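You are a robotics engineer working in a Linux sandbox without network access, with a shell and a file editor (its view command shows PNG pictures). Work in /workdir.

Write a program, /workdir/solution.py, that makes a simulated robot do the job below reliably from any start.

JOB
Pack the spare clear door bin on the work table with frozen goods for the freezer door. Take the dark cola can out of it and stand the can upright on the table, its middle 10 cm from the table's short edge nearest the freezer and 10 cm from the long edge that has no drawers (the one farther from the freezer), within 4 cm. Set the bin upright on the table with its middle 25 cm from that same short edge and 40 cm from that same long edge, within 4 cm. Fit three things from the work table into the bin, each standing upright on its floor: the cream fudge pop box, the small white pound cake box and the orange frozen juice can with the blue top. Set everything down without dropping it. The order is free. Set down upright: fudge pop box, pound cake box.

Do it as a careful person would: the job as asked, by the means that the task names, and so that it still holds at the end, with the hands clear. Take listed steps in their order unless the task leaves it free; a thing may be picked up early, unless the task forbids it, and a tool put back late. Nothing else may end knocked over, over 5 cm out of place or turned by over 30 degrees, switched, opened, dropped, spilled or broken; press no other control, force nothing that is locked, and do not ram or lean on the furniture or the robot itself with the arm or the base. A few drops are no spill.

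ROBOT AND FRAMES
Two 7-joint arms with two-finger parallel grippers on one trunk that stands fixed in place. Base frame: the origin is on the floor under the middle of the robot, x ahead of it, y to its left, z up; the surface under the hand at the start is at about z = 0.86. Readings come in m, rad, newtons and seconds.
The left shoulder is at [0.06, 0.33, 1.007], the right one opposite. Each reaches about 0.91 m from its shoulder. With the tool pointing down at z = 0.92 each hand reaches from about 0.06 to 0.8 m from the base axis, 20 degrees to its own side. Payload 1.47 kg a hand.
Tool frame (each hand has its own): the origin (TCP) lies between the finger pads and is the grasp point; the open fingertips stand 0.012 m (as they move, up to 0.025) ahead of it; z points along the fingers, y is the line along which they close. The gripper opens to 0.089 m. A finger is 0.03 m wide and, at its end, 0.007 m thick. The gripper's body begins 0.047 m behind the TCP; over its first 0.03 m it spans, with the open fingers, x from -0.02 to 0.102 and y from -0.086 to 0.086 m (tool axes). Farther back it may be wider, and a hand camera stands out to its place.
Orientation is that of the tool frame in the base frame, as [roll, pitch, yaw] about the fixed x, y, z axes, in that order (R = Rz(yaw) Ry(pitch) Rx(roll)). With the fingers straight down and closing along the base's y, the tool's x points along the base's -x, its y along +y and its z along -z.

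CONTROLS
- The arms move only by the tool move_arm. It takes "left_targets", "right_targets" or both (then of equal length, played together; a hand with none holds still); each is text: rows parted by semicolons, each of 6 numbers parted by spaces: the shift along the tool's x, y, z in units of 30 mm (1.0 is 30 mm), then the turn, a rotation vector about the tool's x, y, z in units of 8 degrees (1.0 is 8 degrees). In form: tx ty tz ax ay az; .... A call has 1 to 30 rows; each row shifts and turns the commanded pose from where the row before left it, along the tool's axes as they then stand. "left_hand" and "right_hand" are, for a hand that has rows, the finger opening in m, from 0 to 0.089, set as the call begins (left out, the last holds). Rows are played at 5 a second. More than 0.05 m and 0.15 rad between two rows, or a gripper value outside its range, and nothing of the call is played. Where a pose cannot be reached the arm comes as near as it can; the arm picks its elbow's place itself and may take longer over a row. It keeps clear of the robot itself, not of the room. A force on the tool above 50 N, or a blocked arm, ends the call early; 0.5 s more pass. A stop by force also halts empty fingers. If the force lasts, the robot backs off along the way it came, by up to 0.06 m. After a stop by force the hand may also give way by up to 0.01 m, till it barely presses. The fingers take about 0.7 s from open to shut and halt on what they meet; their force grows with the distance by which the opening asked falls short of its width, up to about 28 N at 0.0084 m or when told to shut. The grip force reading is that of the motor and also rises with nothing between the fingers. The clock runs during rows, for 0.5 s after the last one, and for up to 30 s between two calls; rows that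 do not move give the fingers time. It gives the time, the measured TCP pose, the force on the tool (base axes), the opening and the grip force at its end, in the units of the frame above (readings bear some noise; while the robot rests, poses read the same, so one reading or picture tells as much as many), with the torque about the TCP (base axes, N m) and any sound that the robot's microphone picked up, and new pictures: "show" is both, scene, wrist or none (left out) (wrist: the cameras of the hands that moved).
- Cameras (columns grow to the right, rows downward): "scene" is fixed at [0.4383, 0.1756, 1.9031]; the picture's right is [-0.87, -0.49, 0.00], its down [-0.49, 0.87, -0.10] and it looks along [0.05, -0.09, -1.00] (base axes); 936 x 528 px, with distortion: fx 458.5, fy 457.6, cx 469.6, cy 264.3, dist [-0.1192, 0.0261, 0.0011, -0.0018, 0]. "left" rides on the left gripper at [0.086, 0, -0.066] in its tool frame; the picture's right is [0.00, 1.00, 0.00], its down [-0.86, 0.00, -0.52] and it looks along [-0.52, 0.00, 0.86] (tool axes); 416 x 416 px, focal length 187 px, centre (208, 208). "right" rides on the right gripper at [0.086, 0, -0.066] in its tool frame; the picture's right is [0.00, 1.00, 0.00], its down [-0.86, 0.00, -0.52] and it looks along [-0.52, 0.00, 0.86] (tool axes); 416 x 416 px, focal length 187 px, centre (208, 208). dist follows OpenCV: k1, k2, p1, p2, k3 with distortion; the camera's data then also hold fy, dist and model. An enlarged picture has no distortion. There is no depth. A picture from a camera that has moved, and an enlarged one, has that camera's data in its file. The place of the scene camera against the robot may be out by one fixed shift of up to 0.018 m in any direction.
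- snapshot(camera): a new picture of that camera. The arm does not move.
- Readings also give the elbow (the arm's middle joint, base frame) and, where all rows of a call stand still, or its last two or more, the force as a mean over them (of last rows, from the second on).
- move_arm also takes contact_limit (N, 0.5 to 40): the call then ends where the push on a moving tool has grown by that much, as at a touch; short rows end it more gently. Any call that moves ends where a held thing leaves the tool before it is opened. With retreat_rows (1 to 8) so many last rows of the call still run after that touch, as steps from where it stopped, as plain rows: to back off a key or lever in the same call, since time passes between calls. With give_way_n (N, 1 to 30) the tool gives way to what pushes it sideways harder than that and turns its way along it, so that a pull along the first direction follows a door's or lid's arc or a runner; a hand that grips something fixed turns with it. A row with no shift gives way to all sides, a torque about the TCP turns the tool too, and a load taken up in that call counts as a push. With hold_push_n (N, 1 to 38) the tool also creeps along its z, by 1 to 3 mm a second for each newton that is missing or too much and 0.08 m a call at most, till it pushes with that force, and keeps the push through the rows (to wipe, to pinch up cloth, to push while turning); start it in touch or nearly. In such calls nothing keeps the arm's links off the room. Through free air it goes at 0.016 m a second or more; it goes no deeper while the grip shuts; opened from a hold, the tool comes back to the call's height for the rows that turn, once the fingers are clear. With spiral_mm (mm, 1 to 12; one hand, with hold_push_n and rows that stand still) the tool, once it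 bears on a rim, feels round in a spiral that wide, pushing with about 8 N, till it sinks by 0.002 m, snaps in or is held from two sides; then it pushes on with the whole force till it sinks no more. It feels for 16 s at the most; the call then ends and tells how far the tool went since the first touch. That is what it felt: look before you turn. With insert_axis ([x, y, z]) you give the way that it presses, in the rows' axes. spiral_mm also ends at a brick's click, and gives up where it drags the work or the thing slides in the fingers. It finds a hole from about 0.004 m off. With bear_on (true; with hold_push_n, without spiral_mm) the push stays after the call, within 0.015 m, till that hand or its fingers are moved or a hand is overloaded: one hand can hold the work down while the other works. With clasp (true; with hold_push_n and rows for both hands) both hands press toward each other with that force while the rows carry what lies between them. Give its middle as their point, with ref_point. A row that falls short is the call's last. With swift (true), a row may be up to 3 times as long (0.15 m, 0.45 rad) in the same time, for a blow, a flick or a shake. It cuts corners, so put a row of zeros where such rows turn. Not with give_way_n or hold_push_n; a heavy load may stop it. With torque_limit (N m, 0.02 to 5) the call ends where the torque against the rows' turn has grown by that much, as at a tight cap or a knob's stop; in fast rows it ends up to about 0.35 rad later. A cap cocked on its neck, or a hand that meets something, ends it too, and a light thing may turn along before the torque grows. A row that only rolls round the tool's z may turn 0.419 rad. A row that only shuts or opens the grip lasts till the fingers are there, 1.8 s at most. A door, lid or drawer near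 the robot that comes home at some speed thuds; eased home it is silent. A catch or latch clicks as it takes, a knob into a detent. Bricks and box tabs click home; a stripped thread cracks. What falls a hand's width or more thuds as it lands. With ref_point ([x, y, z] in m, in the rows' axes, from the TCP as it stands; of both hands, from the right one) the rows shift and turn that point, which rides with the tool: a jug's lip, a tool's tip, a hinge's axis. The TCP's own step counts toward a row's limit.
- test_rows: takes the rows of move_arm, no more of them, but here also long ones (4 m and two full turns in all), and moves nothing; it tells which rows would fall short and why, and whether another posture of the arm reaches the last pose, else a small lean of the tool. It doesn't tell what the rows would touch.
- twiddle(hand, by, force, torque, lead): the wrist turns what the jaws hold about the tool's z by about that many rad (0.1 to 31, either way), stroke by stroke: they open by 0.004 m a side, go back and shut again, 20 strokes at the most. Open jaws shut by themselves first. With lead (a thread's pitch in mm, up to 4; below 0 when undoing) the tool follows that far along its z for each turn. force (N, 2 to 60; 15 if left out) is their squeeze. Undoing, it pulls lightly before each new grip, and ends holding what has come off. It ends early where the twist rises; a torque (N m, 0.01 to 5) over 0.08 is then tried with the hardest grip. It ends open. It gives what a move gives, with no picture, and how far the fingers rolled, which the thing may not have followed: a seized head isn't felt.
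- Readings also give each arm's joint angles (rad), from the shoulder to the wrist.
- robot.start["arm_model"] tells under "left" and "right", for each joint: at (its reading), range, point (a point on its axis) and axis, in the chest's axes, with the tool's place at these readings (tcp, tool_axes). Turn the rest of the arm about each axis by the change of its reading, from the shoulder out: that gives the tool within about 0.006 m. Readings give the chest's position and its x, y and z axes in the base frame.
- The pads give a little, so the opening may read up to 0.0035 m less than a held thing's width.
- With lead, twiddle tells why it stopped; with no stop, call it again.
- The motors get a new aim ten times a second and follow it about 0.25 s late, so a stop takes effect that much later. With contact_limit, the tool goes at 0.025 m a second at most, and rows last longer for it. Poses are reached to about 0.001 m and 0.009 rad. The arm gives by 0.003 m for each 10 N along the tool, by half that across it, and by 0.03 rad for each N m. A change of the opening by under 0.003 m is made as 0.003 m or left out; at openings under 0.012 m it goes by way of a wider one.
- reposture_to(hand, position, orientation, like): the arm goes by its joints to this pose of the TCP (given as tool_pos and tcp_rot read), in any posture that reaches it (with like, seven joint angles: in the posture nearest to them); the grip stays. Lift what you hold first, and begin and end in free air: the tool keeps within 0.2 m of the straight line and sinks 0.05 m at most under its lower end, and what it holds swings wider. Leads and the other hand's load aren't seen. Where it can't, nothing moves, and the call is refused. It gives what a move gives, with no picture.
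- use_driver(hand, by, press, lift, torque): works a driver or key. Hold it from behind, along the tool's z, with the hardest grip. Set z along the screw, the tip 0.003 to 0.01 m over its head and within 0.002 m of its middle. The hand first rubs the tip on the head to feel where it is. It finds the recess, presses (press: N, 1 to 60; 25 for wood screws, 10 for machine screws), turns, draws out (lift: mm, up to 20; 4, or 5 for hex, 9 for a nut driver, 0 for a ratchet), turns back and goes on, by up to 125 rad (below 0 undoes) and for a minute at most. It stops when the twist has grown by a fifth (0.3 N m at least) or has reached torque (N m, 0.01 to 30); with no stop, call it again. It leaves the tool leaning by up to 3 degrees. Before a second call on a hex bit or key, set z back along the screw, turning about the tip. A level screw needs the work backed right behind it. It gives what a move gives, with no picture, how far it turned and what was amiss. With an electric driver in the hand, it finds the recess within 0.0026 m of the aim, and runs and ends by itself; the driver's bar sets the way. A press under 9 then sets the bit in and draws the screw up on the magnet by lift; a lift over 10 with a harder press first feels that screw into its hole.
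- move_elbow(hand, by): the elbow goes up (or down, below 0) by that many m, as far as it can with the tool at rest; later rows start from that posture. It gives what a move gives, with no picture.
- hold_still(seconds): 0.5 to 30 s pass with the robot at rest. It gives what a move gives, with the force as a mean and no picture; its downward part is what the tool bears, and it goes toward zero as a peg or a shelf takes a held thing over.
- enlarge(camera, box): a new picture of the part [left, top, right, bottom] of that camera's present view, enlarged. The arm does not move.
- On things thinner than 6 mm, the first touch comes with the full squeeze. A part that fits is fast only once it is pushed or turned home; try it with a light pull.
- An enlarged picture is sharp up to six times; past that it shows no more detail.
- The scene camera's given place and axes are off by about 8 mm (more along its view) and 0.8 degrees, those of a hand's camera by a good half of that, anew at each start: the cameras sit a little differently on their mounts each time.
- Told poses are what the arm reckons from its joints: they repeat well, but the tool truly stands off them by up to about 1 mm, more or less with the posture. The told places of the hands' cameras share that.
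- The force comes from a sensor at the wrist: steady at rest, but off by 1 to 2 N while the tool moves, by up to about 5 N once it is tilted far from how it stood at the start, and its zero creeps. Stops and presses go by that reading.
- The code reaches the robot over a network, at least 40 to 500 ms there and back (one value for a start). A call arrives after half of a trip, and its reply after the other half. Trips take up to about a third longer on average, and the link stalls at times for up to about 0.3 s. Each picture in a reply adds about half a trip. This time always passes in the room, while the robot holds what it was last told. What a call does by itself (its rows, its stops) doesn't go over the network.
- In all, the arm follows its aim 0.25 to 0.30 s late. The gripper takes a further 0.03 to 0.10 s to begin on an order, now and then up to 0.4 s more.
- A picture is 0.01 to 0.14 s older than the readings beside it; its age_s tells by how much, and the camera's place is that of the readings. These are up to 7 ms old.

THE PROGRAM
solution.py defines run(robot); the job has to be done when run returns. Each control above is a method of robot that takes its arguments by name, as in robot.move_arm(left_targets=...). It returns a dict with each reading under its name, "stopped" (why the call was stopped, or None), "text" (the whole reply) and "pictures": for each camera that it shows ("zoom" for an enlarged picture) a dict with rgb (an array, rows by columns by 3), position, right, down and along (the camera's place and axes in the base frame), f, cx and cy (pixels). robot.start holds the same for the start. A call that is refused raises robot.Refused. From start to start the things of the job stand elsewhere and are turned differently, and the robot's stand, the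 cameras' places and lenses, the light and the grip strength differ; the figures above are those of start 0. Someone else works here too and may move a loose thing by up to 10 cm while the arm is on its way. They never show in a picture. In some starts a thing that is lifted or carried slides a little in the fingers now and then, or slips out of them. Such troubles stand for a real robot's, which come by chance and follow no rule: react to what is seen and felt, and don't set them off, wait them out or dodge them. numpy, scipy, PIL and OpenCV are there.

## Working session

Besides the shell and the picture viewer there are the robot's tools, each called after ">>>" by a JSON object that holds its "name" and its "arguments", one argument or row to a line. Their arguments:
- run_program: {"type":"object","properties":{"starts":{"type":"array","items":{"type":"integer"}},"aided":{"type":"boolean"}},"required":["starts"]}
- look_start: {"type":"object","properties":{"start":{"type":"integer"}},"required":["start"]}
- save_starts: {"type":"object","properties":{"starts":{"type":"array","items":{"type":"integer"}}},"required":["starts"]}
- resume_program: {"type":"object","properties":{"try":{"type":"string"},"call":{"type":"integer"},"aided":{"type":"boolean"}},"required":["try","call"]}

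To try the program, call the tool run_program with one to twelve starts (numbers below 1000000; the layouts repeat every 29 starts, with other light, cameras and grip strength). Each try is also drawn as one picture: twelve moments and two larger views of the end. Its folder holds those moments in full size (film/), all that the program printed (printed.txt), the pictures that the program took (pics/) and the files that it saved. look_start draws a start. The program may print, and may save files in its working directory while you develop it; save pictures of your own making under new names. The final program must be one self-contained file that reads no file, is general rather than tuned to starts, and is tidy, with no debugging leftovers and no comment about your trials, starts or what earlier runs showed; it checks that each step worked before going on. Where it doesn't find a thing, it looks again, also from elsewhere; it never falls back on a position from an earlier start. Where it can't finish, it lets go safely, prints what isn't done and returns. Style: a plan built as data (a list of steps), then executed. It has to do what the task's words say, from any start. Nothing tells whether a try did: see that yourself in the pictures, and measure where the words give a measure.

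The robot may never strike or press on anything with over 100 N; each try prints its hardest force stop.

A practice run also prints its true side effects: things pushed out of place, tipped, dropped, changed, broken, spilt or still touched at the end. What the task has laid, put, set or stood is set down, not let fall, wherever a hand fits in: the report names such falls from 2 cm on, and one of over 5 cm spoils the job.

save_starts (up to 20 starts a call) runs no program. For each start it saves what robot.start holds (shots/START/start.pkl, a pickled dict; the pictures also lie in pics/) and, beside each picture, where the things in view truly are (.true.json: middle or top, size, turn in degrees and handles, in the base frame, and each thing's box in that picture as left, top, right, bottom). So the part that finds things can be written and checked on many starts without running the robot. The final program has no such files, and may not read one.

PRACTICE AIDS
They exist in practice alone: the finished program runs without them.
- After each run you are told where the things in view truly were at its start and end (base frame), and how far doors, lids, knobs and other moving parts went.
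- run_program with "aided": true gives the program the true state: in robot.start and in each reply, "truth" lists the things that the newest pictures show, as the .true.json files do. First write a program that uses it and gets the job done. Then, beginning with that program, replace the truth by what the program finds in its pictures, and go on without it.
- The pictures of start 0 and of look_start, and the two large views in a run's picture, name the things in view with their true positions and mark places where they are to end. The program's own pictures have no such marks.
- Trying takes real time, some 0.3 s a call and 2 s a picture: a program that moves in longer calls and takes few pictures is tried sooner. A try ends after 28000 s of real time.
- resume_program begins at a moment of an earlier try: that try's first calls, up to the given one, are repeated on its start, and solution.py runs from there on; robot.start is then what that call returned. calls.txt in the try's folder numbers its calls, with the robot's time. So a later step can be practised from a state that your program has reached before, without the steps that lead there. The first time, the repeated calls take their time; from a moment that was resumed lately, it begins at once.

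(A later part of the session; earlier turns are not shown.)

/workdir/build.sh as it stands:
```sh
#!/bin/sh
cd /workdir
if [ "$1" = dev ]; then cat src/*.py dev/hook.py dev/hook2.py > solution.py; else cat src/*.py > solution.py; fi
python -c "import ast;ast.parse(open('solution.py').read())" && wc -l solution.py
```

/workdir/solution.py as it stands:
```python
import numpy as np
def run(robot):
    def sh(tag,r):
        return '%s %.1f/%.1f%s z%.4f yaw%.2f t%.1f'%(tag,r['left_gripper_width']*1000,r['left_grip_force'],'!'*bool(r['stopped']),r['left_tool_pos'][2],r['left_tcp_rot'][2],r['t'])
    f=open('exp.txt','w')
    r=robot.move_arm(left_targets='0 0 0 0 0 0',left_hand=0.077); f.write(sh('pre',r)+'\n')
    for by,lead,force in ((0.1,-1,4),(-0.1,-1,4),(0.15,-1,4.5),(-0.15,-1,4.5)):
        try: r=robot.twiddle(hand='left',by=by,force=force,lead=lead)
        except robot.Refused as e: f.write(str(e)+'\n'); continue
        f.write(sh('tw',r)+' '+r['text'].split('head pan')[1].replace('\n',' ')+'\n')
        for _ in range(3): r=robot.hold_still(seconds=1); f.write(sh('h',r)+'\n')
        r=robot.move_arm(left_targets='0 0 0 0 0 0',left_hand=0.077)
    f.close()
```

>>> {"name": "resume_program", "arguments": {
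  "try": "047_start53",
  "call": 117
}}

```text
start 53: the program ran to its end; ended at 245 s after 21 calls; force stops 0; side effects: cake broken; picture: runs/055_start53/film.png
truly, at the start (base frame, m): drink can middle [0.61, 0.042, 0.921], turned 90.0 degrees; work table top [0.95, 0.1, 0.86], turned 90.0 degrees; door bin middle [0.612, 0.042, 0.908], turned 90.0 degrees; fudge pop box middle [0.681, -0.234, 0.922], turned -14.0 degrees; spare door bin top [0.61, 0.042, 0.863], turned 90.0 degrees; pound cake box middle [0.447, 0.44, 0.922], turned -96.0 degrees; frozen juice can middle [0.498, 0.349, 0.915], turned -179.0 degrees
truly, at the end (base frame, m): drink can middle [0.35, -0.201, 0.917], turned 90.0 degrees; work table top [0.95, 0.1, 0.86], turned 90.0 degrees; door bin middle [0.502, 0.1, 0.908], turned 90.0 degrees; fudge pop box middle [0.681, -0.234, 0.922], turned -14.0 degrees; spare door bin top [0.5, 0.1, 0.863], turned 90.0 degrees; pound cake box middle [0.446, 0.441, 0.922], turned -97.0 degrees; frozen juice can middle [0.469, 0.155, 0.919], turned 159.0 degrees
```

```bash
cd /workdir; cat runs/055_start53/exp.txt
```

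```text
pre 77.2/0.6 z0.9574 yaw-0.12 t199.7
tw 61.9/0.0 z0.9612 yaw-0.22 t205.4 , tilt: [0.148, 0.96] fingers rolled: 0.105 strokes: 1
h 61.9/0.0 z0.9611 yaw-0.22 t207.0
h 61.9/0.1 z0.9611 yaw-0.22 t208.6
h 61.9/0.1 z0.9611 yaw-0.22 t210.2
tw 53.3/0.0 z0.9626 yaw-0.12 t217.1 , tilt: [0.148, 0.96] fingers rolled: -0.105 strokes: 1
h 53.3/0.2 z0.9626 yaw-0.12 t218.8
h 53.3/0.0 z0.9626 yaw-0.12 t220.4
h 53.3/0.1 z0.9626 yaw-0.12 t222.0
tw 50.8/0.0 z0.9637 yaw-0.27 t228.1 , tilt: [0.148, 0.96] fingers rolled: 0.157 strokes: 1
h 50.8/0.1 z0.9637 yaw-0.27 t229.7
h 50.8/0.1 z0.9637 yaw-0.27 t231.3
h 50.8/0.1 z0.9637 yaw-0.27 t232.9
tw 48.4/0.0 z0.9652 yaw-0.12 t239.2 , tilt: [0.148, 0.96] fingers rolled: -0.157 strokes: 1
h 48.4/0.1 z0.9652 yaw-0.12 t240.8
h 48.4/0.1 z0.9652 yaw-0.12 t242.4
h 48.4/0.1 z0.9652 yaw-0.12 t244.1
```

```bash
cd /workdir && ./build.sh dev && wc -l solution.py src/*.py && ls && cat src/10_head.py src/20_arm.py
```

```text
1861 solution.py
  1861 solution.py
   125 src/10_head.py
   182 src/20_arm.py
   348 src/30_shapes.py
   302 src/40_vision.py
    22 src/45_eye.py
   191 src/50_bench.py
   178 src/60_plan.py
   290 src/70_work.py
   135 src/80_job.py
  3634 total
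build.sh
dev
pics
runs
shots
solution.py
src
start0
truth.py
"""Pack the freezer's spare door bin.

The hand cameras are calibrated on the grain of the table top, the things are
found by fitting their shapes to the pictures, and the steps of PLAN are
carried out one by one, each checked by sight and touch before the next.

A thing's place is a 4 x 4 frame.  A hand's pose is (x, y, z, yaw, tilt): the
fingers close along a level line, turned by yaw, and lean about it by tilt.
"""
from collections import Counter
from contextlib import suppress
from dataclasses import dataclass, field, replace
from functools import lru_cache
from itertools import chain, combinations, cycle, islice, product

import cv2
import numpy as np
from scipy import ndimage
from scipy.optimize import least_squares
from scipy.spatial.transform import Rotation

PI = np.pi
UP = np.array([0.0, 0.0, 1.0])


class Setback(Exception):
    """A step went wrong in a way that a fresh attempt may mend."""


class Loosened(Setback):
    """A move was cut short because the load seemed to leave the fingers."""


class NoWay(Setback):
    """No hand can move a thing as it now lies."""


# ------------------------------------------------------------------ geometry

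def turn(vector):
    """The rotation matrix of a rotation vector."""
    return cv2.Rodrigues(np.array(vector, float))[0]


def frame(position=(0, 0, 0), axes=np.eye(3)):
    result = np.eye(4)
    result[:3, :3], result[:3, 3] = axes, position
    return result


def outward(place, points):
    """Points given in a frame, seen from outside it."""
    return points @ place[:3, :3].T + place[:3, 3]


def inward(place, points):
    """Points seen from within a frame."""
    return (points - place[:3, 3]) @ place[:3, :3]


def wrap(angle, period=2 * PI):
    return (angle + period / 2) % period - period / 2


def heading(vector):
    return np.arctan2(vector[..., 1], vector[..., 0])


def unit(vectors):
    return vectors / np.maximum(np.linalg.norm(vectors, axis=-1, keepdims=True), 1e-9)


def turned(place, vector):
    """A frame, turned where it stands by a rotation vector."""
    return frame(place[:3, 3], turn(vector) @ place[:3, :3])


def levelled(place, up):
    """A frame, turned the least so that a direction in it points straight up."""
    for _ in range(3):
        place = turned(place, np.cross(place[:3, :3] @ up, UP))
    return place


def lattice(*ranges):
    """All combinations of the values given for each coordinate."""
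    return np.stack(np.meshgrid(*ranges, indexing='ij'), -1)


def tool_axes(poses):
    """The tool's axes, as columns, for one hand pose or many."""
    yaw, tilt = poses[..., 3], poses[..., 4]
    cy, sy, ct, st = np.cos(yaw), np.sin(yaw), np.cos(tilt), np.sin(tilt)
    return np.stack([np.stack([-cy * ct, -sy * ct, -st], -1),
                     np.stack([-sy, cy, 0 * yaw], -1),
                     np.stack([cy * st, sy * st, -ct], -1)], -1)


def tool_frame(pose):
    return frame(pose[:3], tool_axes(pose))


def hand_pose(tool):
    """The hand pose nearest to a tool frame."""
    return np.r_[tool[:3, 3], heading(tool[:3, 1]) - PI / 2,
                 np.arctan2(-tool[2, 0], -tool[2, 2])]


def raised(pose, by):
    return pose + np.array([0, 0, by, 0, 0])


def backed(pose, by):
    """A pose drawn back along the fingers."""
    return pose - np.r_[by * tool_axes(pose)[:, 2], 0, 0]


def trace(waypoints, step=0.02, swing=0.12):
    """Poses at short intervals along straight legs."""
    poses = [waypoints[0]]
    for a, b in zip(waypoints, waypoints[1:]):
        count = max(np.linalg.norm((b - a)[:3]) / step, np.linalg.norm((b - a)[3:]) / swing)
        poses.extend(np.linspace(a, b, int(count) + 2)[1:])
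    return np.array(poses)


# ---------------------------------------------------------------------- arms

OPEN = 0.089
RELEASE = 0.009
FINGER_STEP = 0.00305


class Arm:
    """One arm: its readings, its reach and its moves."""

    def __init__(self, robot, side, clearance):
        """clearance tells how far points are from what the forearm has to keep off."""
        self.robot, self.side, self.clearance, self.reply = robot, side, clearance, robot.start
        model = robot.start['arm_model'][side]
        chest = np.array(robot.start['chest position'])
        self.rest_angles, self.limits = np.array(model['at']), np.array(model['range'])
        self.points, self.axes = np.array(model['point']) + chest, unit(np.array(model['axis']))
        self.rest_tool = frame(np.array(model['tcp']) + chest, np.array(model['tool_axes']).T)
        self.shoulder = self.points[0]
        self.sense = np.sign(self.axes[0, 2])
        self.outside = np.sign(self.shoulder[1])
        self.aim = self.tool

    def reading(self, name):
        return np.array(self.reply[f'{self.side}_{name}'], float)

    @property
    def tool(self):
        axes = Rotation.from_euler('xyz', self.reading('tcp_rot')).as_matrix()
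        return frame(self.reading('tool_pos'), axes)

    @property
    def pose(self):
        return self.unwound(hand_pose(self.aim))

    @property
    def opening(self):
        return float(self.reading('gripper_width'))

    def unwound(self, pose):
        """The same pose or poses, with the yaw counted as the last joint can reach it."""
        pose, middle = pose.copy(), heading(pose[..., :3] - self.shoulder) + PI
        pose[..., 3] = middle + wrap(pose[..., 3] - middle)
        return pose

    def chain(self, angles):
        """Tool places and axes, joint points and joint axes for rows of joint angles."""
        axes, shift = np.tile(np.eye(3), (len(angles), 1, 1)), np.zeros((len(angles), 3))
        points, lines = [], []
        for point, line, by in zip(self.points, self.axes, (angles - self.rest_angles).T):
            points.append(axes @ point + shift)
            lines.append(axes @ line)
            axes = axes @ Rotation.from_rotvec(by[:, None] * line).as_matrix()
            shift = points[-1] - axes @ point
        return (axes @ self.rest_tool[:3, 3] + shift, axes @ self.rest_tool[:3, :3],
                np.stack(points, 1), np.stack(lines, 1))

    def postures(self, poses):
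        """Elbow-up joint angles for hand poses, and the room (rad) that each posture has.

        The room ends at the joints' limits, at a straight elbow or wrist, and
        where the forearm comes close to something.
        """
        bearing = heading(poses[:, :3] - self.shoulder)
        angles = np.tile([0, 0, 0, 1.5, 0, 1.4, 0], (len(poses), 1))
        angles[:, 0] = self.sense * bearing
        angles[:, 6] = -self.sense * (poses[:, 3] - bearing - PI)
        wanted = tool_axes(poses)
        for _ in range(25):
            place, axes, points, lines = self.chain(angles)
            twist = Rotation.from_matrix(wanted @ axes.transpose(0, 2, 1)).as_rotvec()
            error = np.concatenate([poses[:, :3] - place, 0.3 * twist], 1)
            if np.abs(error).max() < 2e-4:
                break
            rates = np.concatenate([np.cross(lines, place[:, None] - points), 0.3 * lines], 2)
            rates[:, 2] = 0
            damped = rates.transpose(0, 2, 1) @ rates + 2e-4 * np.eye(6)
            change = (rates @ np.linalg.solve(damped, error[..., None]))[..., 0]
            angles += change / np.maximum(1, np.abs(change).max(1, keepdims=True) / 0.4)
        forearm = np.linspace(points[:, 3], points[:, 5], 6)
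        rooms = [np.minimum(angles - self.limits[:, 0], self.limits[:, 1] - angles).min(1) - 0.15,
                 angles[:, 3] - 0.7, abs(angles[:, 5]) - 0.15, 5 * (self.clearance(forearm).min(0) - 0.115)]
        return angles, np.where(np.abs(error).max(1) < 1e-3, np.min(rooms, 0), -1)

    def reaches(self, waypoints):
        return self.postures(trace(waypoints, 0.06, 0.4))[1].min() > 0

    def strain(self, pose):
        """How awkward a pose is: far out, leaning, or with the wrist wound far round."""
        out = pose[:3] - self.shoulder
        return np.hypot(*out[:2]) + 0.7 * abs(pose[4]) + 0.02 * (pose[3] - heading(out) - PI) ** 2

    def joints(self, pose):
        return self.chain(self.postures(pose[None])[0])[2][0]

    def outline(self, pose):
        """Convex solids round the hand and the forearm in a pose."""
        forearm = np.vstack([joint + ring(0.07, 0) for joint in self.joints(pose)])
        return [outward(tool_frame(pose), gripper_points(OPEN)), forearm]

    def call(self, control, **arguments):
        self.reply = getattr(self.robot, control)(**arguments)
        return self.reply['stopped']

    def play(self, frames, opening=None, **options):
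        """Lead the tool through frames; tell why it was stopped, if it was."""
        if opening is not None:
            options[f'{self.side}_hand'] = float(np.clip(opening, 0, OPEN))
        for first in range(0, len(frames), 30):
            rows = []
            for goal in frames[first:first + 30]:
                move = np.linalg.inv(self.aim) @ goal
                spin = Rotation.from_matrix(move[:3, :3]).as_rotvec(degrees=True)
                rows.append(' '.join(f'{v:.5f}' for v in np.r_[move[:3, 3] / 0.03, spin / 8]))
                self.aim = goal
            stopped = self.call('move_arm', **{f'{self.side}_targets': '; '.join(rows)}, **options)
            if stopped or np.linalg.norm(self.tool[:3, 3] - self.aim[:3, 3]) > 0.008:
                self.aim = self.tool
                return stopped or 'the arm fell short'
        return None

    def glide(self, waypoints, step=0.04, **options):
        """Follow straight legs, easing into and out of each."""
        frames, a = [], self.pose
        for b in waypoints:
            rows = max(np.linalg.norm((b - a)[:3]) / step, np.linalg.norm((b - a)[3:]) / 0.13)
            speed = np.r_[0.4, np.ones(max(0, int(np.ceil(rows - 0.8)))), 0.4]
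            frames += [tool_frame(a + (b - a) * s) for s in np.cumsum(speed) / speed.sum()]
            a = b
        return self.play(frames, **options)

    def go(self, *waypoints, **options):
        """Move through free air, and leave the elbow up."""
        stopped = self.glide(waypoints, **options)
        if np.linalg.norm(self.reading('elbow') - self.joints(self.pose)[3]) > 0.05:
            self.raise_elbow()
        if stopped:
            raise (Loosened if 'left the tool' in stopped else Setback)(f'{self.side} arm: {stopped}')

    def feel_to(self, pose, force, step=0.004):
        """Creep toward a pose; tell whether something stopped the tool."""
        frames = [tool_frame(p) for p in trace([self.pose, pose], step, 0.03)[1:]]
        return self.play(frames, contact_limit=force) is not None

    def set_fingers(self, opening):
        self.play([self.aim], opening)

    def squeeze(self, openings):
        """Shut the fingers step by step, so that they never strike; where they bounce, let them settle."""
        for opening in (*openings, None):
            if self.play([self.aim], opening):
                self.call('hold_still', seconds=4)

    def settled_grip_force(self, count=6):
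        """The mean grip force, once the fingers have stopped hunting for their opening."""
        readings = []
        for _ in range(4 * count):
            self.call('hold_still', seconds=0.8)
            readings.append((self.opening, self.reading('grip_force')))
            openings, forces = np.transpose(readings[-count:])
            if len(forces) == count and np.ptp(openings) < 0.0009:
                break
        return forces.mean()

    def holds(self, width):
        return (max(width - 0.02, 0.0012) < self.opening < width + 0.005 and
                (self.reading('grip_force') > 1.8 or self.settled_grip_force() > 0.6))

    def raise_elbow(self):
        self.call('move_elbow', hand=self.side, by=0.2)

    def swing_to(self, pose):
        """Go by the joints into the elbow-up posture of a pose."""
        angles = self.postures(pose[None])[0][0]
        orientation = Rotation.from_matrix(tool_axes(pose)).as_euler('xyz')
        stopped = self.call('reposture_to', hand=self.side, position=pose[:3].tolist(),
                            orientation=orientation.tolist(), like=angles.tolist())
        self.aim = self.tool if stopped else tool_frame(pose)
        if stopped:
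            raise Setback(f'{self.side} arm: {stopped}')
```

```bash
cd /workdir && cat src/70_work.py
```

```text
# ------------------------------------------------------------------- working

SURVEY = {'left': np.array([(0.48, 0.22, 1.22, 1.5 * PI, -0.25), (0.58, 0.30, 1.22, PI, -0.6),
                            (0.36, 0.33, 1.22, PI, -0.45), (0.46, 0.42, 1.22, 0.5 * PI, -0.25)]),
          'right': np.array([(0.42, -0.06, 1.20, 0.5 * PI, -0.2), (0.55, -0.10, 1.24, PI, -0.6),
                             (0.36, -0.12, 1.22, PI, -0.45), (0.44, -0.22, 1.22, 1.5 * PI, -0.25)])}
# Each further survey is made from other places.
SURVEY_SHIFTS = np.array([(0, 0, 0, 0, 0), (0.04, 0.02, 0.02, 0, 0), (-0.03, 0.04, -0.02, 0, 0.1)])
# Out of the other arm's way, with the camera on the middle of the table.
REST = {'left': np.array([0.5, 0.48, 1.22, 1.5 * PI, 0.25]), 'right': np.array([0.44, -0.32, 1.22, 0.5 * PI, 0.25])}
# The share of its sure force that is asked of a grip on a soft thing, try by try: the deeper a squeeze, the riskier.
GRIP_DEMANDS = (1, 0.9, 0.8, 0.7, 0.6, 0.5)


class Worker:
    """Moves things about the table with either hand, checking each move by sight and touch."""

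    def __init__(self, robot):
        self.bench = Bench()
        self.arms = [Arm(robot, side, self.bench.from_freezer) for side in REST]
        self.cameras = {arm: Camera(arm) for arm in self.arms}
        self.survey_shifts, self.reserved = cycle(SURVEY_SHIFTS), []

    def partner(self, arm):
        return self.arms[1 - self.arms.index(arm)]

    def relief(self, arm, without=()):
        """What an arm has to keep clear of, with the other one at rest."""
        partner = self.partner(arm)
        return self.bench.relief(without, [solid + UP for solid in partner.outline(REST[partner.side])])

    # ---- moving with empty hands

    def get_ready(self):
        """Bring both arms, high over the table, into the elbow-up posture."""
        for arm in self.arms:
            arm.raise_elbow()
            start = arm.aim[:3, 3]
            ends = np.linspace(start, [max(start[0], 0.38), start[1], 1.2], 7)[1:]
            arm.play([frame(end, arm.aim[:3, :3]) for end in ends], OPEN)
            arm.swing_to(np.array([0.4, arm.outside * 0.33, 1.22, PI, 0]))

    def travel(self, arm, pose, opening=OPEN):
        way = find_route(arm, arm.pose, arm.unwound(pose), gripper_points(OPEN), self.relief(arm))
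        if way is None:
            raise Setback(f'{arm.side} arm: no clear way')
        arm.go(*way, opening=opening)

    def rest(self, arm):
        if np.abs(arm.pose - REST[arm.side]).max() > 0.02:
            self.travel(arm, REST[arm.side])

    def withdraw(self, arm):
        """Draw the opened fingers up, out from among the things, and open them wide."""
        pose, top = arm.pose, max(thing.top for thing in self.bench.others(None))
        for lean in (0, 0.3, 0.7):
            end = backed(pose, lean * 0.1)
            end[2] = max(pose[2], top + 0.05)
            if arm.reaches([pose, end]):
                break
        arm.glide([end], step=0.02)
        arm.set_fingers(OPEN)

    # ---- seeing

    def survey(self):
        """Views from all over the table, for each hand's camera."""
        views, shift = {arm: [] for arm in self.arms}, next(self.survey_shifts)
        if self.bench.ground is None:
            self.get_ready()
        for arm in self.arms:
            poses = [pose for pose in SURVEY[arm.side] + shift if arm.reaches([pose])]
            if self.bench.ground is not None:
                self.rest(self.partner(arm))
                self.travel(arm, poses[0])
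            for pose in (*poses, REST[arm.side]):
                arm.swing_to(pose)
                views[arm].append(self.cameras[arm].look())
        return views

    def take_stock(self):
        """Look the table over and find everything; the first time, also calibrate the cameras."""
        views = self.survey()
        if self.bench.corner is None:
            for arm, mount in calibrate(views).items():
                self.cameras[arm].mount = mount
        views = sum(views.values(), [])
        self.bench.find_table(views)
        for thing in self.bench.things.values():
            if not self.bench.locate(thing, views):
                thing.place = None
        self.bench.map_clutter(views)

    def inspect(self):
        """With the hands clear, confirm where each thing stands; failing that, take stock."""
        for arm in self.arms:
            self.rest(arm)
        views = [camera.look() for camera in self.cameras.values()]
        packed = np.vstack([thing.hull for thing in self.bench.others(None)])
        views += [camera.look_closely(packed) for camera in self.cameras.values()]
        if not all(self.bench.refit(thing, views) for thing in self.bench.others(None)):
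            self.take_stock()

    def search(self, thing, arm, views):
        """Look for a thing near its last place, if need be again with both cameras wide."""
        return (self.bench.locate(thing, views, within=NEARBY) or
                self.bench.locate(thing, self.look_twice(arm), within=NEARBY))

    def find_again(self, thing, arm, views):
        """Find a thing near its last place; if it is not there, or has fallen over, take stock."""
        up = thing.place[2, :3]
        if not self.search(thing, arm, views) or thing.place[2, :3] @ up < 0.9:
            thing.place = None
            self.take_stock()
            raise Setback(f'the {thing.name} was not as expected')

    def look_twice(self, arm, points=None):
        """A view from the working hand and one from the resting hand, enlarged round the points if any are given."""
        other = self.cameras[self.partner(arm)]
        views = [self.cameras[arm].look(), other.look() if points is None else other.look_closely(points)]
        views[1].hide_hand(arm.tool, arm.opening)
        return views

    def look_at_load(self, thing, hold, into_bin):
        """See how the thing now sits in the fingers and, if it is bound for the bin, whether that is found."""
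        arm, bin_ = hold.arm, self.bench.bin
        tool = arm.tool
        points = outward(tool @ hold.held, thing.corners)
        if into_bin:
            points = np.vstack([points, bin_.hull])
        views = self.look_twice(arm, points)
        thing.place = tool @ hold.held
        self.bench.locate_held(thing, views, tool, arm.opening)
        hold.held = np.linalg.inv(tool) @ thing.place
        return not into_bin or self.bench.refit(bin_, views) or self.search(bin_, arm, views)

    # ---- choosing

    def free_spots(self, thing):
        """Places on the table where a thing can wait, handy to the arm that is nearer to the bin."""
        bin_at, now_at = self.bench.bin.place[:3, 3], thing.place[:3, 3]
        shoulder = min((arm.shoulder for arm in self.arms), key=lambda at: np.linalg.norm(at - bin_at))
        relief, radius = self.bench.relief([thing], self.reserved), np.linalg.norm(thing.half)
        spots = level_grid(SEARCH_AREA, TABLE_Z, 0.03).reshape(-1, 3)
        spots = spots[self.bench.inland(spots) > radius]
        awkward = np.maximum(abs(np.linalg.norm((spots - shoulder)[:, :2], axis=1) - 0.4) - 0.07, 0)
        spots = spots[(np.linalg.norm(spots - now_at, axis=1) + 4 * awkward).argsort()]
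        disc = np.vstack([ring(share * radius, 0.025) for share in (0.3, 0.6, 1)])
        return list(islice((spot for spot in spots if relief.room(spot + disc) >= 0.022), 0, 60, 4))

    def transfers(self, thing, goals, hold):
        """Tries, in order of preference, at a transfer to one of the goals or else to a free spot."""
        arms, bench = [hold.arm] if hold else self.arms, self.bench
        reliefs = {arm: self.relief(arm, [thing]) for arm in arms}
        if riders := bench.riders(thing):
            lane = bench.relief([thing, *riders])
            yield find_pull(thing, find_holds(thing, UP, arms, riders), goals[0], reliefs, lane)
            return
        for up in (UP, thing.resting_side):
            holds = [hold] if hold else find_holds(thing, up, arms)
            waits = ([Goal(spot, up=up)] for spot in self.free_spots(thing))
            for options in chain([goals] if up is UP else [], waits):
                yield find_transfer(thing, holds, options, reliefs)

    def choose(self, thing, goals, hold=None):
        """The best transfer that there is, with the hold given or a new one."""
        transfer = next(filter(None, self.transfers(thing, goals, hold)), None)
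        if transfer is None:
            raise NoWay(f'no way was found to move the {thing.name}')
        return transfer

    # ---- handling

    def bring(self, thing, goals):
        """Move a thing to a goal, or else to a free spot from which that is easier.

        goals() gives the goals as things then stand, and may give none.  The
        bin is pulled rather than lifted if something stands in it.
        """
        hold = self.approach(thing, goals)
        try:
            self.take(thing, hold)
            if self.bench.riders(thing):
                hold.arm.feel_to(hold.arm.unwound(goals()[0].landings(thing, hold.held))[0], 20)
            else:
                self.deliver(thing, hold, goals)
        finally:
            self.let_go(thing, hold)

    def approach(self, thing, goals):
        """Bring a hand over the thing and see it from there; return the hold that it is to take."""
        for _ in range(4):
            hold = self.choose(thing, goals()).hold
            arm, planned = hold.arm, {one: one.hull for one in self.bench.others(None)}
            self.rest(self.partner(arm))
            self.travel(arm, hold.hover, hold.opening)
            self.bench.notice_moves(self.look_twice(arm))
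            self.find_again(thing, arm, self.look_twice(arm, thing.hull))
            if all(np.abs(one.hull - hull).max() < 0.007 for one, hull in planned.items()):
                grip = arm.unwound(hand_pose(thing.place @ np.linalg.inv(hold.held)))
                return replace(hold, grip=grip, hover=hold.hover + grip - hold.grip, room=1.0)
        raise Setback(f'the {thing.name} does not stay in place')

    def take(self, thing, hold):
        """Shut the fingers on the thing; on a soft one, no harder than it takes to hold it."""
        arm, firmness = hold.arm, 1.0
        arm.go(hold.hover)
        for demand in GRIP_DEMANDS:
            if arm.feel_to(hold.grip, 5):
                raise Setback(f'the hand met something on its way to the {thing.name}')
            arm.squeeze(thing.bites(hold.width, firmness))
            if not arm.holds(hold.width):
                break
            share = arm.settled_grip_force() / thing.sure_force if thing.sure_force else None
            if share is None or (share >= demand and self.bears_plucking(hold)):
                hold.held, hold.taken = np.linalg.inv(arm.tool) @ thing.place, True
                return
            firmness += np.clip(0.5 - 0.46 * share, 0.06, 0.12)
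            arm.set_fingers(hold.width + RELEASE)
        raise Setback(f'the fingers got no hold on the {thing.name}')

    def bears_plucking(self, hold):
        """Pluck the thing just off its base, and feel the way back to tell that it has not slid."""
        arm = hold.arm
        arm.play([tool_frame(raised(hold.grip, 0.012))])
        arm.call('hold_still', seconds=8)
        arm.feel_to(raised(hold.grip, -0.004), 1.5, step=0.002)
        return arm.tool[2, 3] < hold.grip[2] + 0.0035

    def deliver(self, thing, hold, goals, tries=7):
        """Carry the held thing over a goal, look, and lower it until it stands."""
        arm, seen = hold.arm, False
        for attempt in range(tries):
            wanted = goals() if attempt < tries - 2 else []
            hold.grip = arm.pose
            transfer = self.choose(thing, wanted, hold)
            with suppress(Loosened):
                if not seen or np.abs((transfer.way[-1] - arm.pose) * [1, 1, 0.3, 0.1, 0.1]).max() > 0.012:
                    arm.go(transfer.way[0], step=0.009)
                    arm.go(*transfer.way[1:], step=0.025)
                elif self.lower(transfer, sag=0.035 if attempt > 2 else 0):
                    return
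            if not arm.holds(hold.width):
                raise Setback(f'the {thing.name} slipped out of the fingers')
            into_bin = thing is not self.bench.bin and self.bench.in_bin(transfer.goal.foot)
            if not self.look_at_load(thing, hold, into_bin):
                goals = list
            seen, hold.inertia = True, 0.5
        raise Setback(f'the {thing.name} could not be set down')

    def lower(self, transfer, sag):
        """Feel the way down until the load stands; if something is in the way, go back up.

        sag: how much sooner than expected the load may meet the ground.
        """
        arm, landing = transfer.hold.arm, transfer.landing
        above, *descent = transfer.goal.descent(landing, max(arm.pose[2], transfer.way[-1][2]) - landing[2])
        arm.go(above, step=0.015)
        free = not any(arm.feel_to(waypoint, 3) for waypoint in descent)
        height = arm.pose[2] - landing[2]
        if (free or height < sag) and arm.feel_to(raised(arm.pose, -height - 0.012), 2, step=0.002):
            return True
        if arm.holds(transfer.hold.width):
            arm.go(raised(arm.pose, above[2] - arm.pose[2]), step=0.009)
        return False

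    def let_go(self, thing, hold):
        """Open the hand, with the thing borne by what is under it; withdraw and see how things stand."""
        arm, bench = hold.arm, self.bench
        place = arm.tool @ hold.held
        gripping = arm.holds(hold.width)
        height = outward(place, thing.corners)[:, 2].min() - TABLE_Z
        if gripping and height > 0.02:
            arm.feel_to(raised(arm.pose, -height - 0.01), 2)
        if gripping or height > 0.02:
            bench.put(thing, bench.settled(thing, levelled(arm.tool @ hold.held, thing.side_up(place))))
        if gripping and isinstance(thing, Can):  # a short dip frees the pads from under a lid's lip
            arm.set_fingers(arm.opening + FINGER_STEP)
            arm.feel_to(raised(arm.pose, -0.003), 3)
        arm.set_fingers(max(arm.opening, hold.width + RELEASE + 0.01 * (thing is bench.bin)))
        self.withdraw(arm)
        views = self.look_twice(arm, np.vstack([one.hull for one in (thing, bench.bin)]))
        if not (gripping and bench.refit(thing, views)):
            self.find_again(thing, arm, views)
        if bench.in_bin(thing.place[:3, 3]):
            for other in (bench.bin, *bench.riders(bench.bin)):
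                if other is not thing:
                    bench.refit(other, views)
```

```bash
cd /workdir && cat src/60_plan.py src/80_job.py
```

```text
# ------------------------------------------------------------------ planning

HEIGHTS = np.array([0.03, 0.06, 0.1, 0.13, 0.16, 0.2, 0.26])
DETOURS = lattice(np.arange(0.3, 0.71, 0.1), np.arange(-0.3, 0.51, 0.16)).reshape(-1, 2)


@dataclass
class Goal:
    """Where a thing is to rest: the point under it, its yaw if that matters, and which way up.

    It comes down off to one side by lead, and moves across at lead_height, so
    that it meets no rim on its way into a tight place.
    """
    foot: np.ndarray
    yaw: float = None
    up: np.ndarray = field(default_factory=UP.copy)
    lead: np.ndarray = field(default_factory=lambda: np.zeros(3))
    lead_height: float = 0.015
    most_tilt: float = 1.0

    def place(self, thing):
        return frame(self.foot + thing.rest_height(UP) * UP, turn((self.yaw or 0) * UP))

    def landings(self, thing, held):
        """The hand poses that put the thing here; held is the thing's frame in the tool's."""
        up = held[:3, :3] @ self.up
        poses = np.array([[0, 0, 0, 0, np.arctan2(-up[0], -up[2])]])
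        yaws = ALL_YAWS
        if self.yaw is not None:
            yaws = self.yaw - heading(tool_axes(poses[0]) @ held[:3, 0]) + np.arange(0, 6.28, thing.symmetry)
        poses = poses + np.outer(yaws, [0, 0, 0, 1, 0])
        poses[:, :3] = self.foot + thing.rest_height(self.up) * UP - tool_axes(poses) @ held[:3, 3]
        return poses

    def descent(self, landing, height):
        """The waypoints from a height down to a little above the landing."""
        aside = landing + np.r_[self.lead, 0, 0]
        return [raised(aside, height), raised(aside, self.lead_height),
                raised(landing, self.lead_height), raised(landing, 0.015)]


@dataclass(eq=False)
class Hold:
    """A way to hold a thing, and what it costs."""
    arm: Arm
    grip: np.ndarray
    hover: np.ndarray
    width: float
    held: np.ndarray
    cost: float = 0.0
    room: float = None
    taken: bool = False
    inertia: float = 0.05  # the cost of each radian by which the hand turns on its way

    @property
    def opening(self):
        return min(self.width + 0.036, OPEN)


@dataclass
class Transfer:
    """A hold, the goal that it serves, the hand's pose there and the waypoints to above that."""
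    hold: Hold
    goal: Goal
    landing: np.ndarray
    way: list


def find_route(arm, start, end, points, relief):
    """The shortest waypoints from one hand pose to another that keep points of the tool clear, or None."""
    def level(pose, z):
        return np.r_[pose[:2], max(z, pose[2]), pose[3:]]

    def length(way):
        return np.linalg.norm(np.diff(way, axis=0)[:, :3] * [1, 1, 1.3], axis=1).sum() + 0.02 * len(way)

    ways = [[start, end]]
    for z in min(start[2], end[2]) + HEIGHTS:
        up, over = level(start, z), level(end, z)
        ways += [[start, up, end], [start, over, end], [start, up, over, end]]
        for place in DETOURS:
            via = np.r_[place, z, (start[3:] + end[3:]) / 2]
            ways += [[start, via, end], [start, up, via, over, end]]
    ways.sort(key=length)
    at_ends = max(0.002, min(relief.room_along([pose], points) for pose in (start, end)))
    for wanted in sorted({at_ends, min(at_ends, 0.008)}, reverse=True):
        for way in ways:
            if all(relief.room_along(way, some) >= wanted for some in (points[::7], points)) and arm.reaches(way):
                return way[1:]
    return None


def clear_above(arm, pose, points, relief):
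    """The lowest pose above a given one that has the best room within the arm's reach, and that room."""
    poses = np.array([raised(pose, height) for height in np.arange(0, 0.2, 0.0085)])
    rooms = np.array([relief.room_along([pose], points) for pose in poses])
    rooms *= np.cumprod(arm.postures(poses)[1] > 0)
    return poses[rooms.argmax()], rooms.max()


def find_holds(thing, up, arms, riders=()):
    """The holds within reach from which a thing can be put down with a given direction up."""
    grips = list(thing.grips(up))
    if not grips:
        return []
    top, holds = max(one.top for one in (thing, *riders)), []
    for arm in arms:
        poses = arm.unwound(np.array([pose for pose, _, _ in grips]))
        hovers = np.array([backed(pose, 0.06 * abs(pose[4])) for pose in poses])
        hovers[:, 2] = top + 0.05
        slacks = np.minimum(arm.postures(poses)[1], arm.postures(hovers)[1])
        holds += [Hold(arm, pose, hover, width, np.linalg.inv(tool_frame(pose)) @ thing.place,
                       cost + arm.strain(pose) + 0.8 * max(0.3 - slack, 0))
                  for pose, hover, slack, (_, width, cost) in zip(poses, hovers, slacks, grips) if slack > 0.03]
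    return holds


def within_reach(options, batch=300):
    """Those of the options (cost, hold, goal, landing) that land within reach, also from a little above."""
    for first in range(0, len(options), batch):
        some = options[first:first + batch]
        landings = np.array([option[3] for option in some])
        slacks = {arm: np.minimum(arm.postures(landings)[1], arm.postures(raised(landings, 0.08))[1])
                  for arm in {option[1].arm for option in some}}
        yield from (option for k, option in enumerate(some) if slacks[option[1].arm][k] > 0.03)


def find_transfer(thing, holds, goals, reliefs, patience=12):
    """The cheapest way found to bring a thing to one of the goals, or None.

    reliefs tells for each arm what it has to keep clear of, the thing itself left out.
    """
    options = [(hold.cost + hold.arm.strain(landing) + hold.inertia * abs(landing[3] - hold.grip[3]) + 0.02 * rank,
                hold, goal, landing)
               for hold, (rank, goal) in product(holds, enumerate(goals))
               for landing in hold.arm.unwound(goal.landings(thing, hold.held))
               if abs(landing[4]) <= goal.most_tilt + 0.1 * hold.taken]
    best, least = None, np.inf
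    for cost, hold, goal, landing in within_reach(sorted(options, key=lambda option: option[0])):
        arm, relief = hold.arm, reliefs[hold.arm]
        if cost + 0.1 >= least or patience == 0:
            break
        if hold.room is None:
            closing = np.vstack([gripper_points(gap) for gap in np.linspace(hold.width, hold.opening, 3)])
            hold.room = min(relief.room_along([hold.hover, hold.grip], gripper_points(hold.opening)),
                            relief.room_along([hold.grip], closing))
        descent = goal.descent(landing, 0.1) + [landing]
        room = hold.room and relief.room_along(descent, gripper_points(hold.width + RELEASE))
        if not room or (cost := cost + 0.0011 / hold.room + 0.0008 / room) >= least:
            continue
        points = np.vstack([gripper_points(hold.width), outward(hold.held, thing.skin)])
        (start, at_start), (end, at_end) = (clear_above(arm, pose, points, relief)
                                            for pose in (hold.grip, goal.descent(landing, 0)[0]))
        headroom = min(at_start, at_end)
        way = headroom >= (0.002 if hold.taken else 0.008) and find_route(arm, start, end, points, relief)
        patience -= 1
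        if way and (cost := cost + 30 * (Relief.MARGINS[-1] - headroom)) < least:
            best, least = Transfer(hold, goal, landing, [start] + way), cost
    return best


def find_pull(thing, holds, goal, reliefs, lane):
    """The best way to pull a thing straight across the table to a goal, or None.

    lane tells what the thing has to keep clear of.
    """
    best, least = None, np.inf
    for hold in holds:
        arm = hold.arm
        landing = arm.unwound(goal.landings(thing, hold.held))[0]
        room = reliefs[arm].room_along([hold.hover, hold.grip], gripper_points(hold.opening))
        if room and (cost := hold.cost + arm.strain(landing) + 0.002 / room) < least:
            points = np.vstack([gripper_points(hold.opening), outward(hold.held, thing.skin + 0.03 * UP)])
            if lane.room_along([hold.grip, landing], points) and arm.reaches([hold.grip, landing]):
                best, least = Transfer(hold, goal, landing, [landing]), cost
    return best


# ----------------------------------------------------------------------- job

@dataclass
class OnTable:
    """Stand a thing at given distances from the table's near short edge and from its drawerless long edge."""
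    key: str
    distances: tuple
    gap = 0.008
    wording = 'stand the {} at its place on the table'

    def goals(self, bench):
        thing, yaw = bench.things[self.key], None
        if thing.symmetry:
            yaw = heading(bench.corner[:3, 0]) + PI * (thing.place[:3, 0] @ bench.corner[:3, 0] < 0)
        return [Goal(outward(bench.corner, np.array([*self.distances, 0])), yaw)]

    def done(self, bench, slack):
        thing = bench.things[self.key]
        off = np.linalg.norm((thing.place[:3, 3] - self.goals(bench)[0].foot)[:2])
        return thing.upright and off < (0.028 if bench.riders(thing) else 0.02)


@dataclass
class InBin:
    """Stand a thing on the bin's floor, its long side along the bin.

    along: its place along the bin.  share: how much of the free depth before
    the back wall, or before the things named in behind, it leaves at its back.
    play: how far it may end toward the front, and toward the middle.
    """
    key: str
    along: tuple
    share: float
    play: tuple
    lead: float
    lead_height: float = 0.015
    behind: tuple = ()
    gap = 0.0
    wording = 'stand the {} in the bin'

    def across(self, bench):
        back, front = Bin.INNER_WALLS
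        for thing in (bench.things[key] for key in self.behind):
            if thing.place is not None and bench.in_bin(thing.place[:3, 3]):
                back = max(back, inward(bench.bin.place, thing.hull)[:, 0].max())
        depth = bench.things[self.key].size[1]
        return back + depth / 2 + self.share * (front - back - depth)

    def goals(self, bench):
        place = bench.bin.place
        yaw = heading(place[:3, 1]) if bench.things[self.key].symmetry else None
        return [Goal(outward(place, np.array([self.across(bench), along, Bin.FLOOR])), yaw,
                     lead=self.lead * place[:3, 0], lead_height=self.lead_height, most_tilt=0.45)
                for along in self.along]

    def done(self, bench, slack):
        thing = bench.things[self.key]
        x, y, _ = inward(bench.bin.place, thing.place[:3, 3])
        off = np.array([x - self.across(bench), (self.along[0] - y) * np.sign(self.along[0])])
        return thing.upright and bench.in_bin(thing.place[:3, 3]) and (slack or (off < self.play).all())


# The can and the cake go along the back wall, with room for a finger between them; the long box fills the front.
PLAN = [OnTable('cola', (0.10, 0.10)),
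        OnTable('bin', (0.25, 0.40)),
        InBin('juice', along=(0.058,), share=-0.025, play=(0.0075, 0.012), lead=0.018),
        InBin('cake', along=(-0.054,), share=0.07, play=(0.011, 0.01), lead=0.012),
        InBin('fudge', along=(0.004, 0.008, 0, 0.012, -0.004), share=0.5, play=(0.03, 0.04), lead=0.005,
              lead_height=0.085, behind=('juice', 'cake'))]


MOST_MOVES = 20
MOST_SETBACKS = 5


def steps_left(bench):
    """The steps that are not done.  Once the last thing is in the bin, the places in it no longer matter."""
    def done(step, slack):
        return all(thing.place is not None for thing in (bench.things[step.key], bench.bin)) and step.done(bench, slack)
    return [step for step in PLAN if not done(step, done(PLAN[-1], True))]


def carry_out(step, worker):
    """Make one move toward a step: clear its goal, or move its thing, or else make room beside that."""
    bench = worker.bench
    thing = bench.things[step.key]
    if thing.place is None or bench.bin.place is None:
        worker.take_stock()
    if thing.place is None or bench.bin.place is None:
        raise Setback(f'the {(thing if thing.place is None else bench.bin).name} was not found')
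    worker.reserved = [outward(each.goals(bench)[0].place(other), other.corners) for each in PLAN
                       for other in [bench.things[each.key]] if other.place is not None]
    for other, gap in bench.gaps(thing, step.goals(bench)[0].place(thing)).items():
        if gap < step.gap and other not in (bench.bin, *bench.riders(thing)):
            worker.bring(other, list)
            return
    try:
        worker.bring(thing, lambda: step.goals(bench))
    except NoWay:
        gaps = {other: gap for other, gap in bench.gaps(thing, thing.place).items()
                if gap < 0.08 and (thing is bench.bin or not bench.in_bin(other.place[:3, 3]))}
        if not gaps:
            raise
        worker.bring(min(gaps, key=gaps.get), list)


def execute(worker):
    """Work at the first open step, until an inspection finds none left or a step keeps failing."""
    setbacks = Counter()
    for _ in range(MOST_MOVES):
        left = steps_left(worker.bench)
        try:
            if left:
                carry_out(left[0], worker)
            else:
                worker.inspect()
                if not steps_left(worker.bench):
                    return
        except Exception as setback:  # a refused call or a baffling picture also merits a fresh attempt
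            print(f'Setback: {setback}')
            setbacks.update(step.key for step in left[:1])
            if MOST_SETBACKS in setbacks.values():
                return


def run(robot):
    worker = Worker(robot)
    execute(worker)
    with suppress(Setback, robot.Refused):
        for arm in worker.arms if worker.bench.ground is not None else ():
            worker.rest(arm)
    for step in steps_left(worker.bench):
        print(f'Not done: {step.wording.format(worker.bench.things[step.key].name)}')
```

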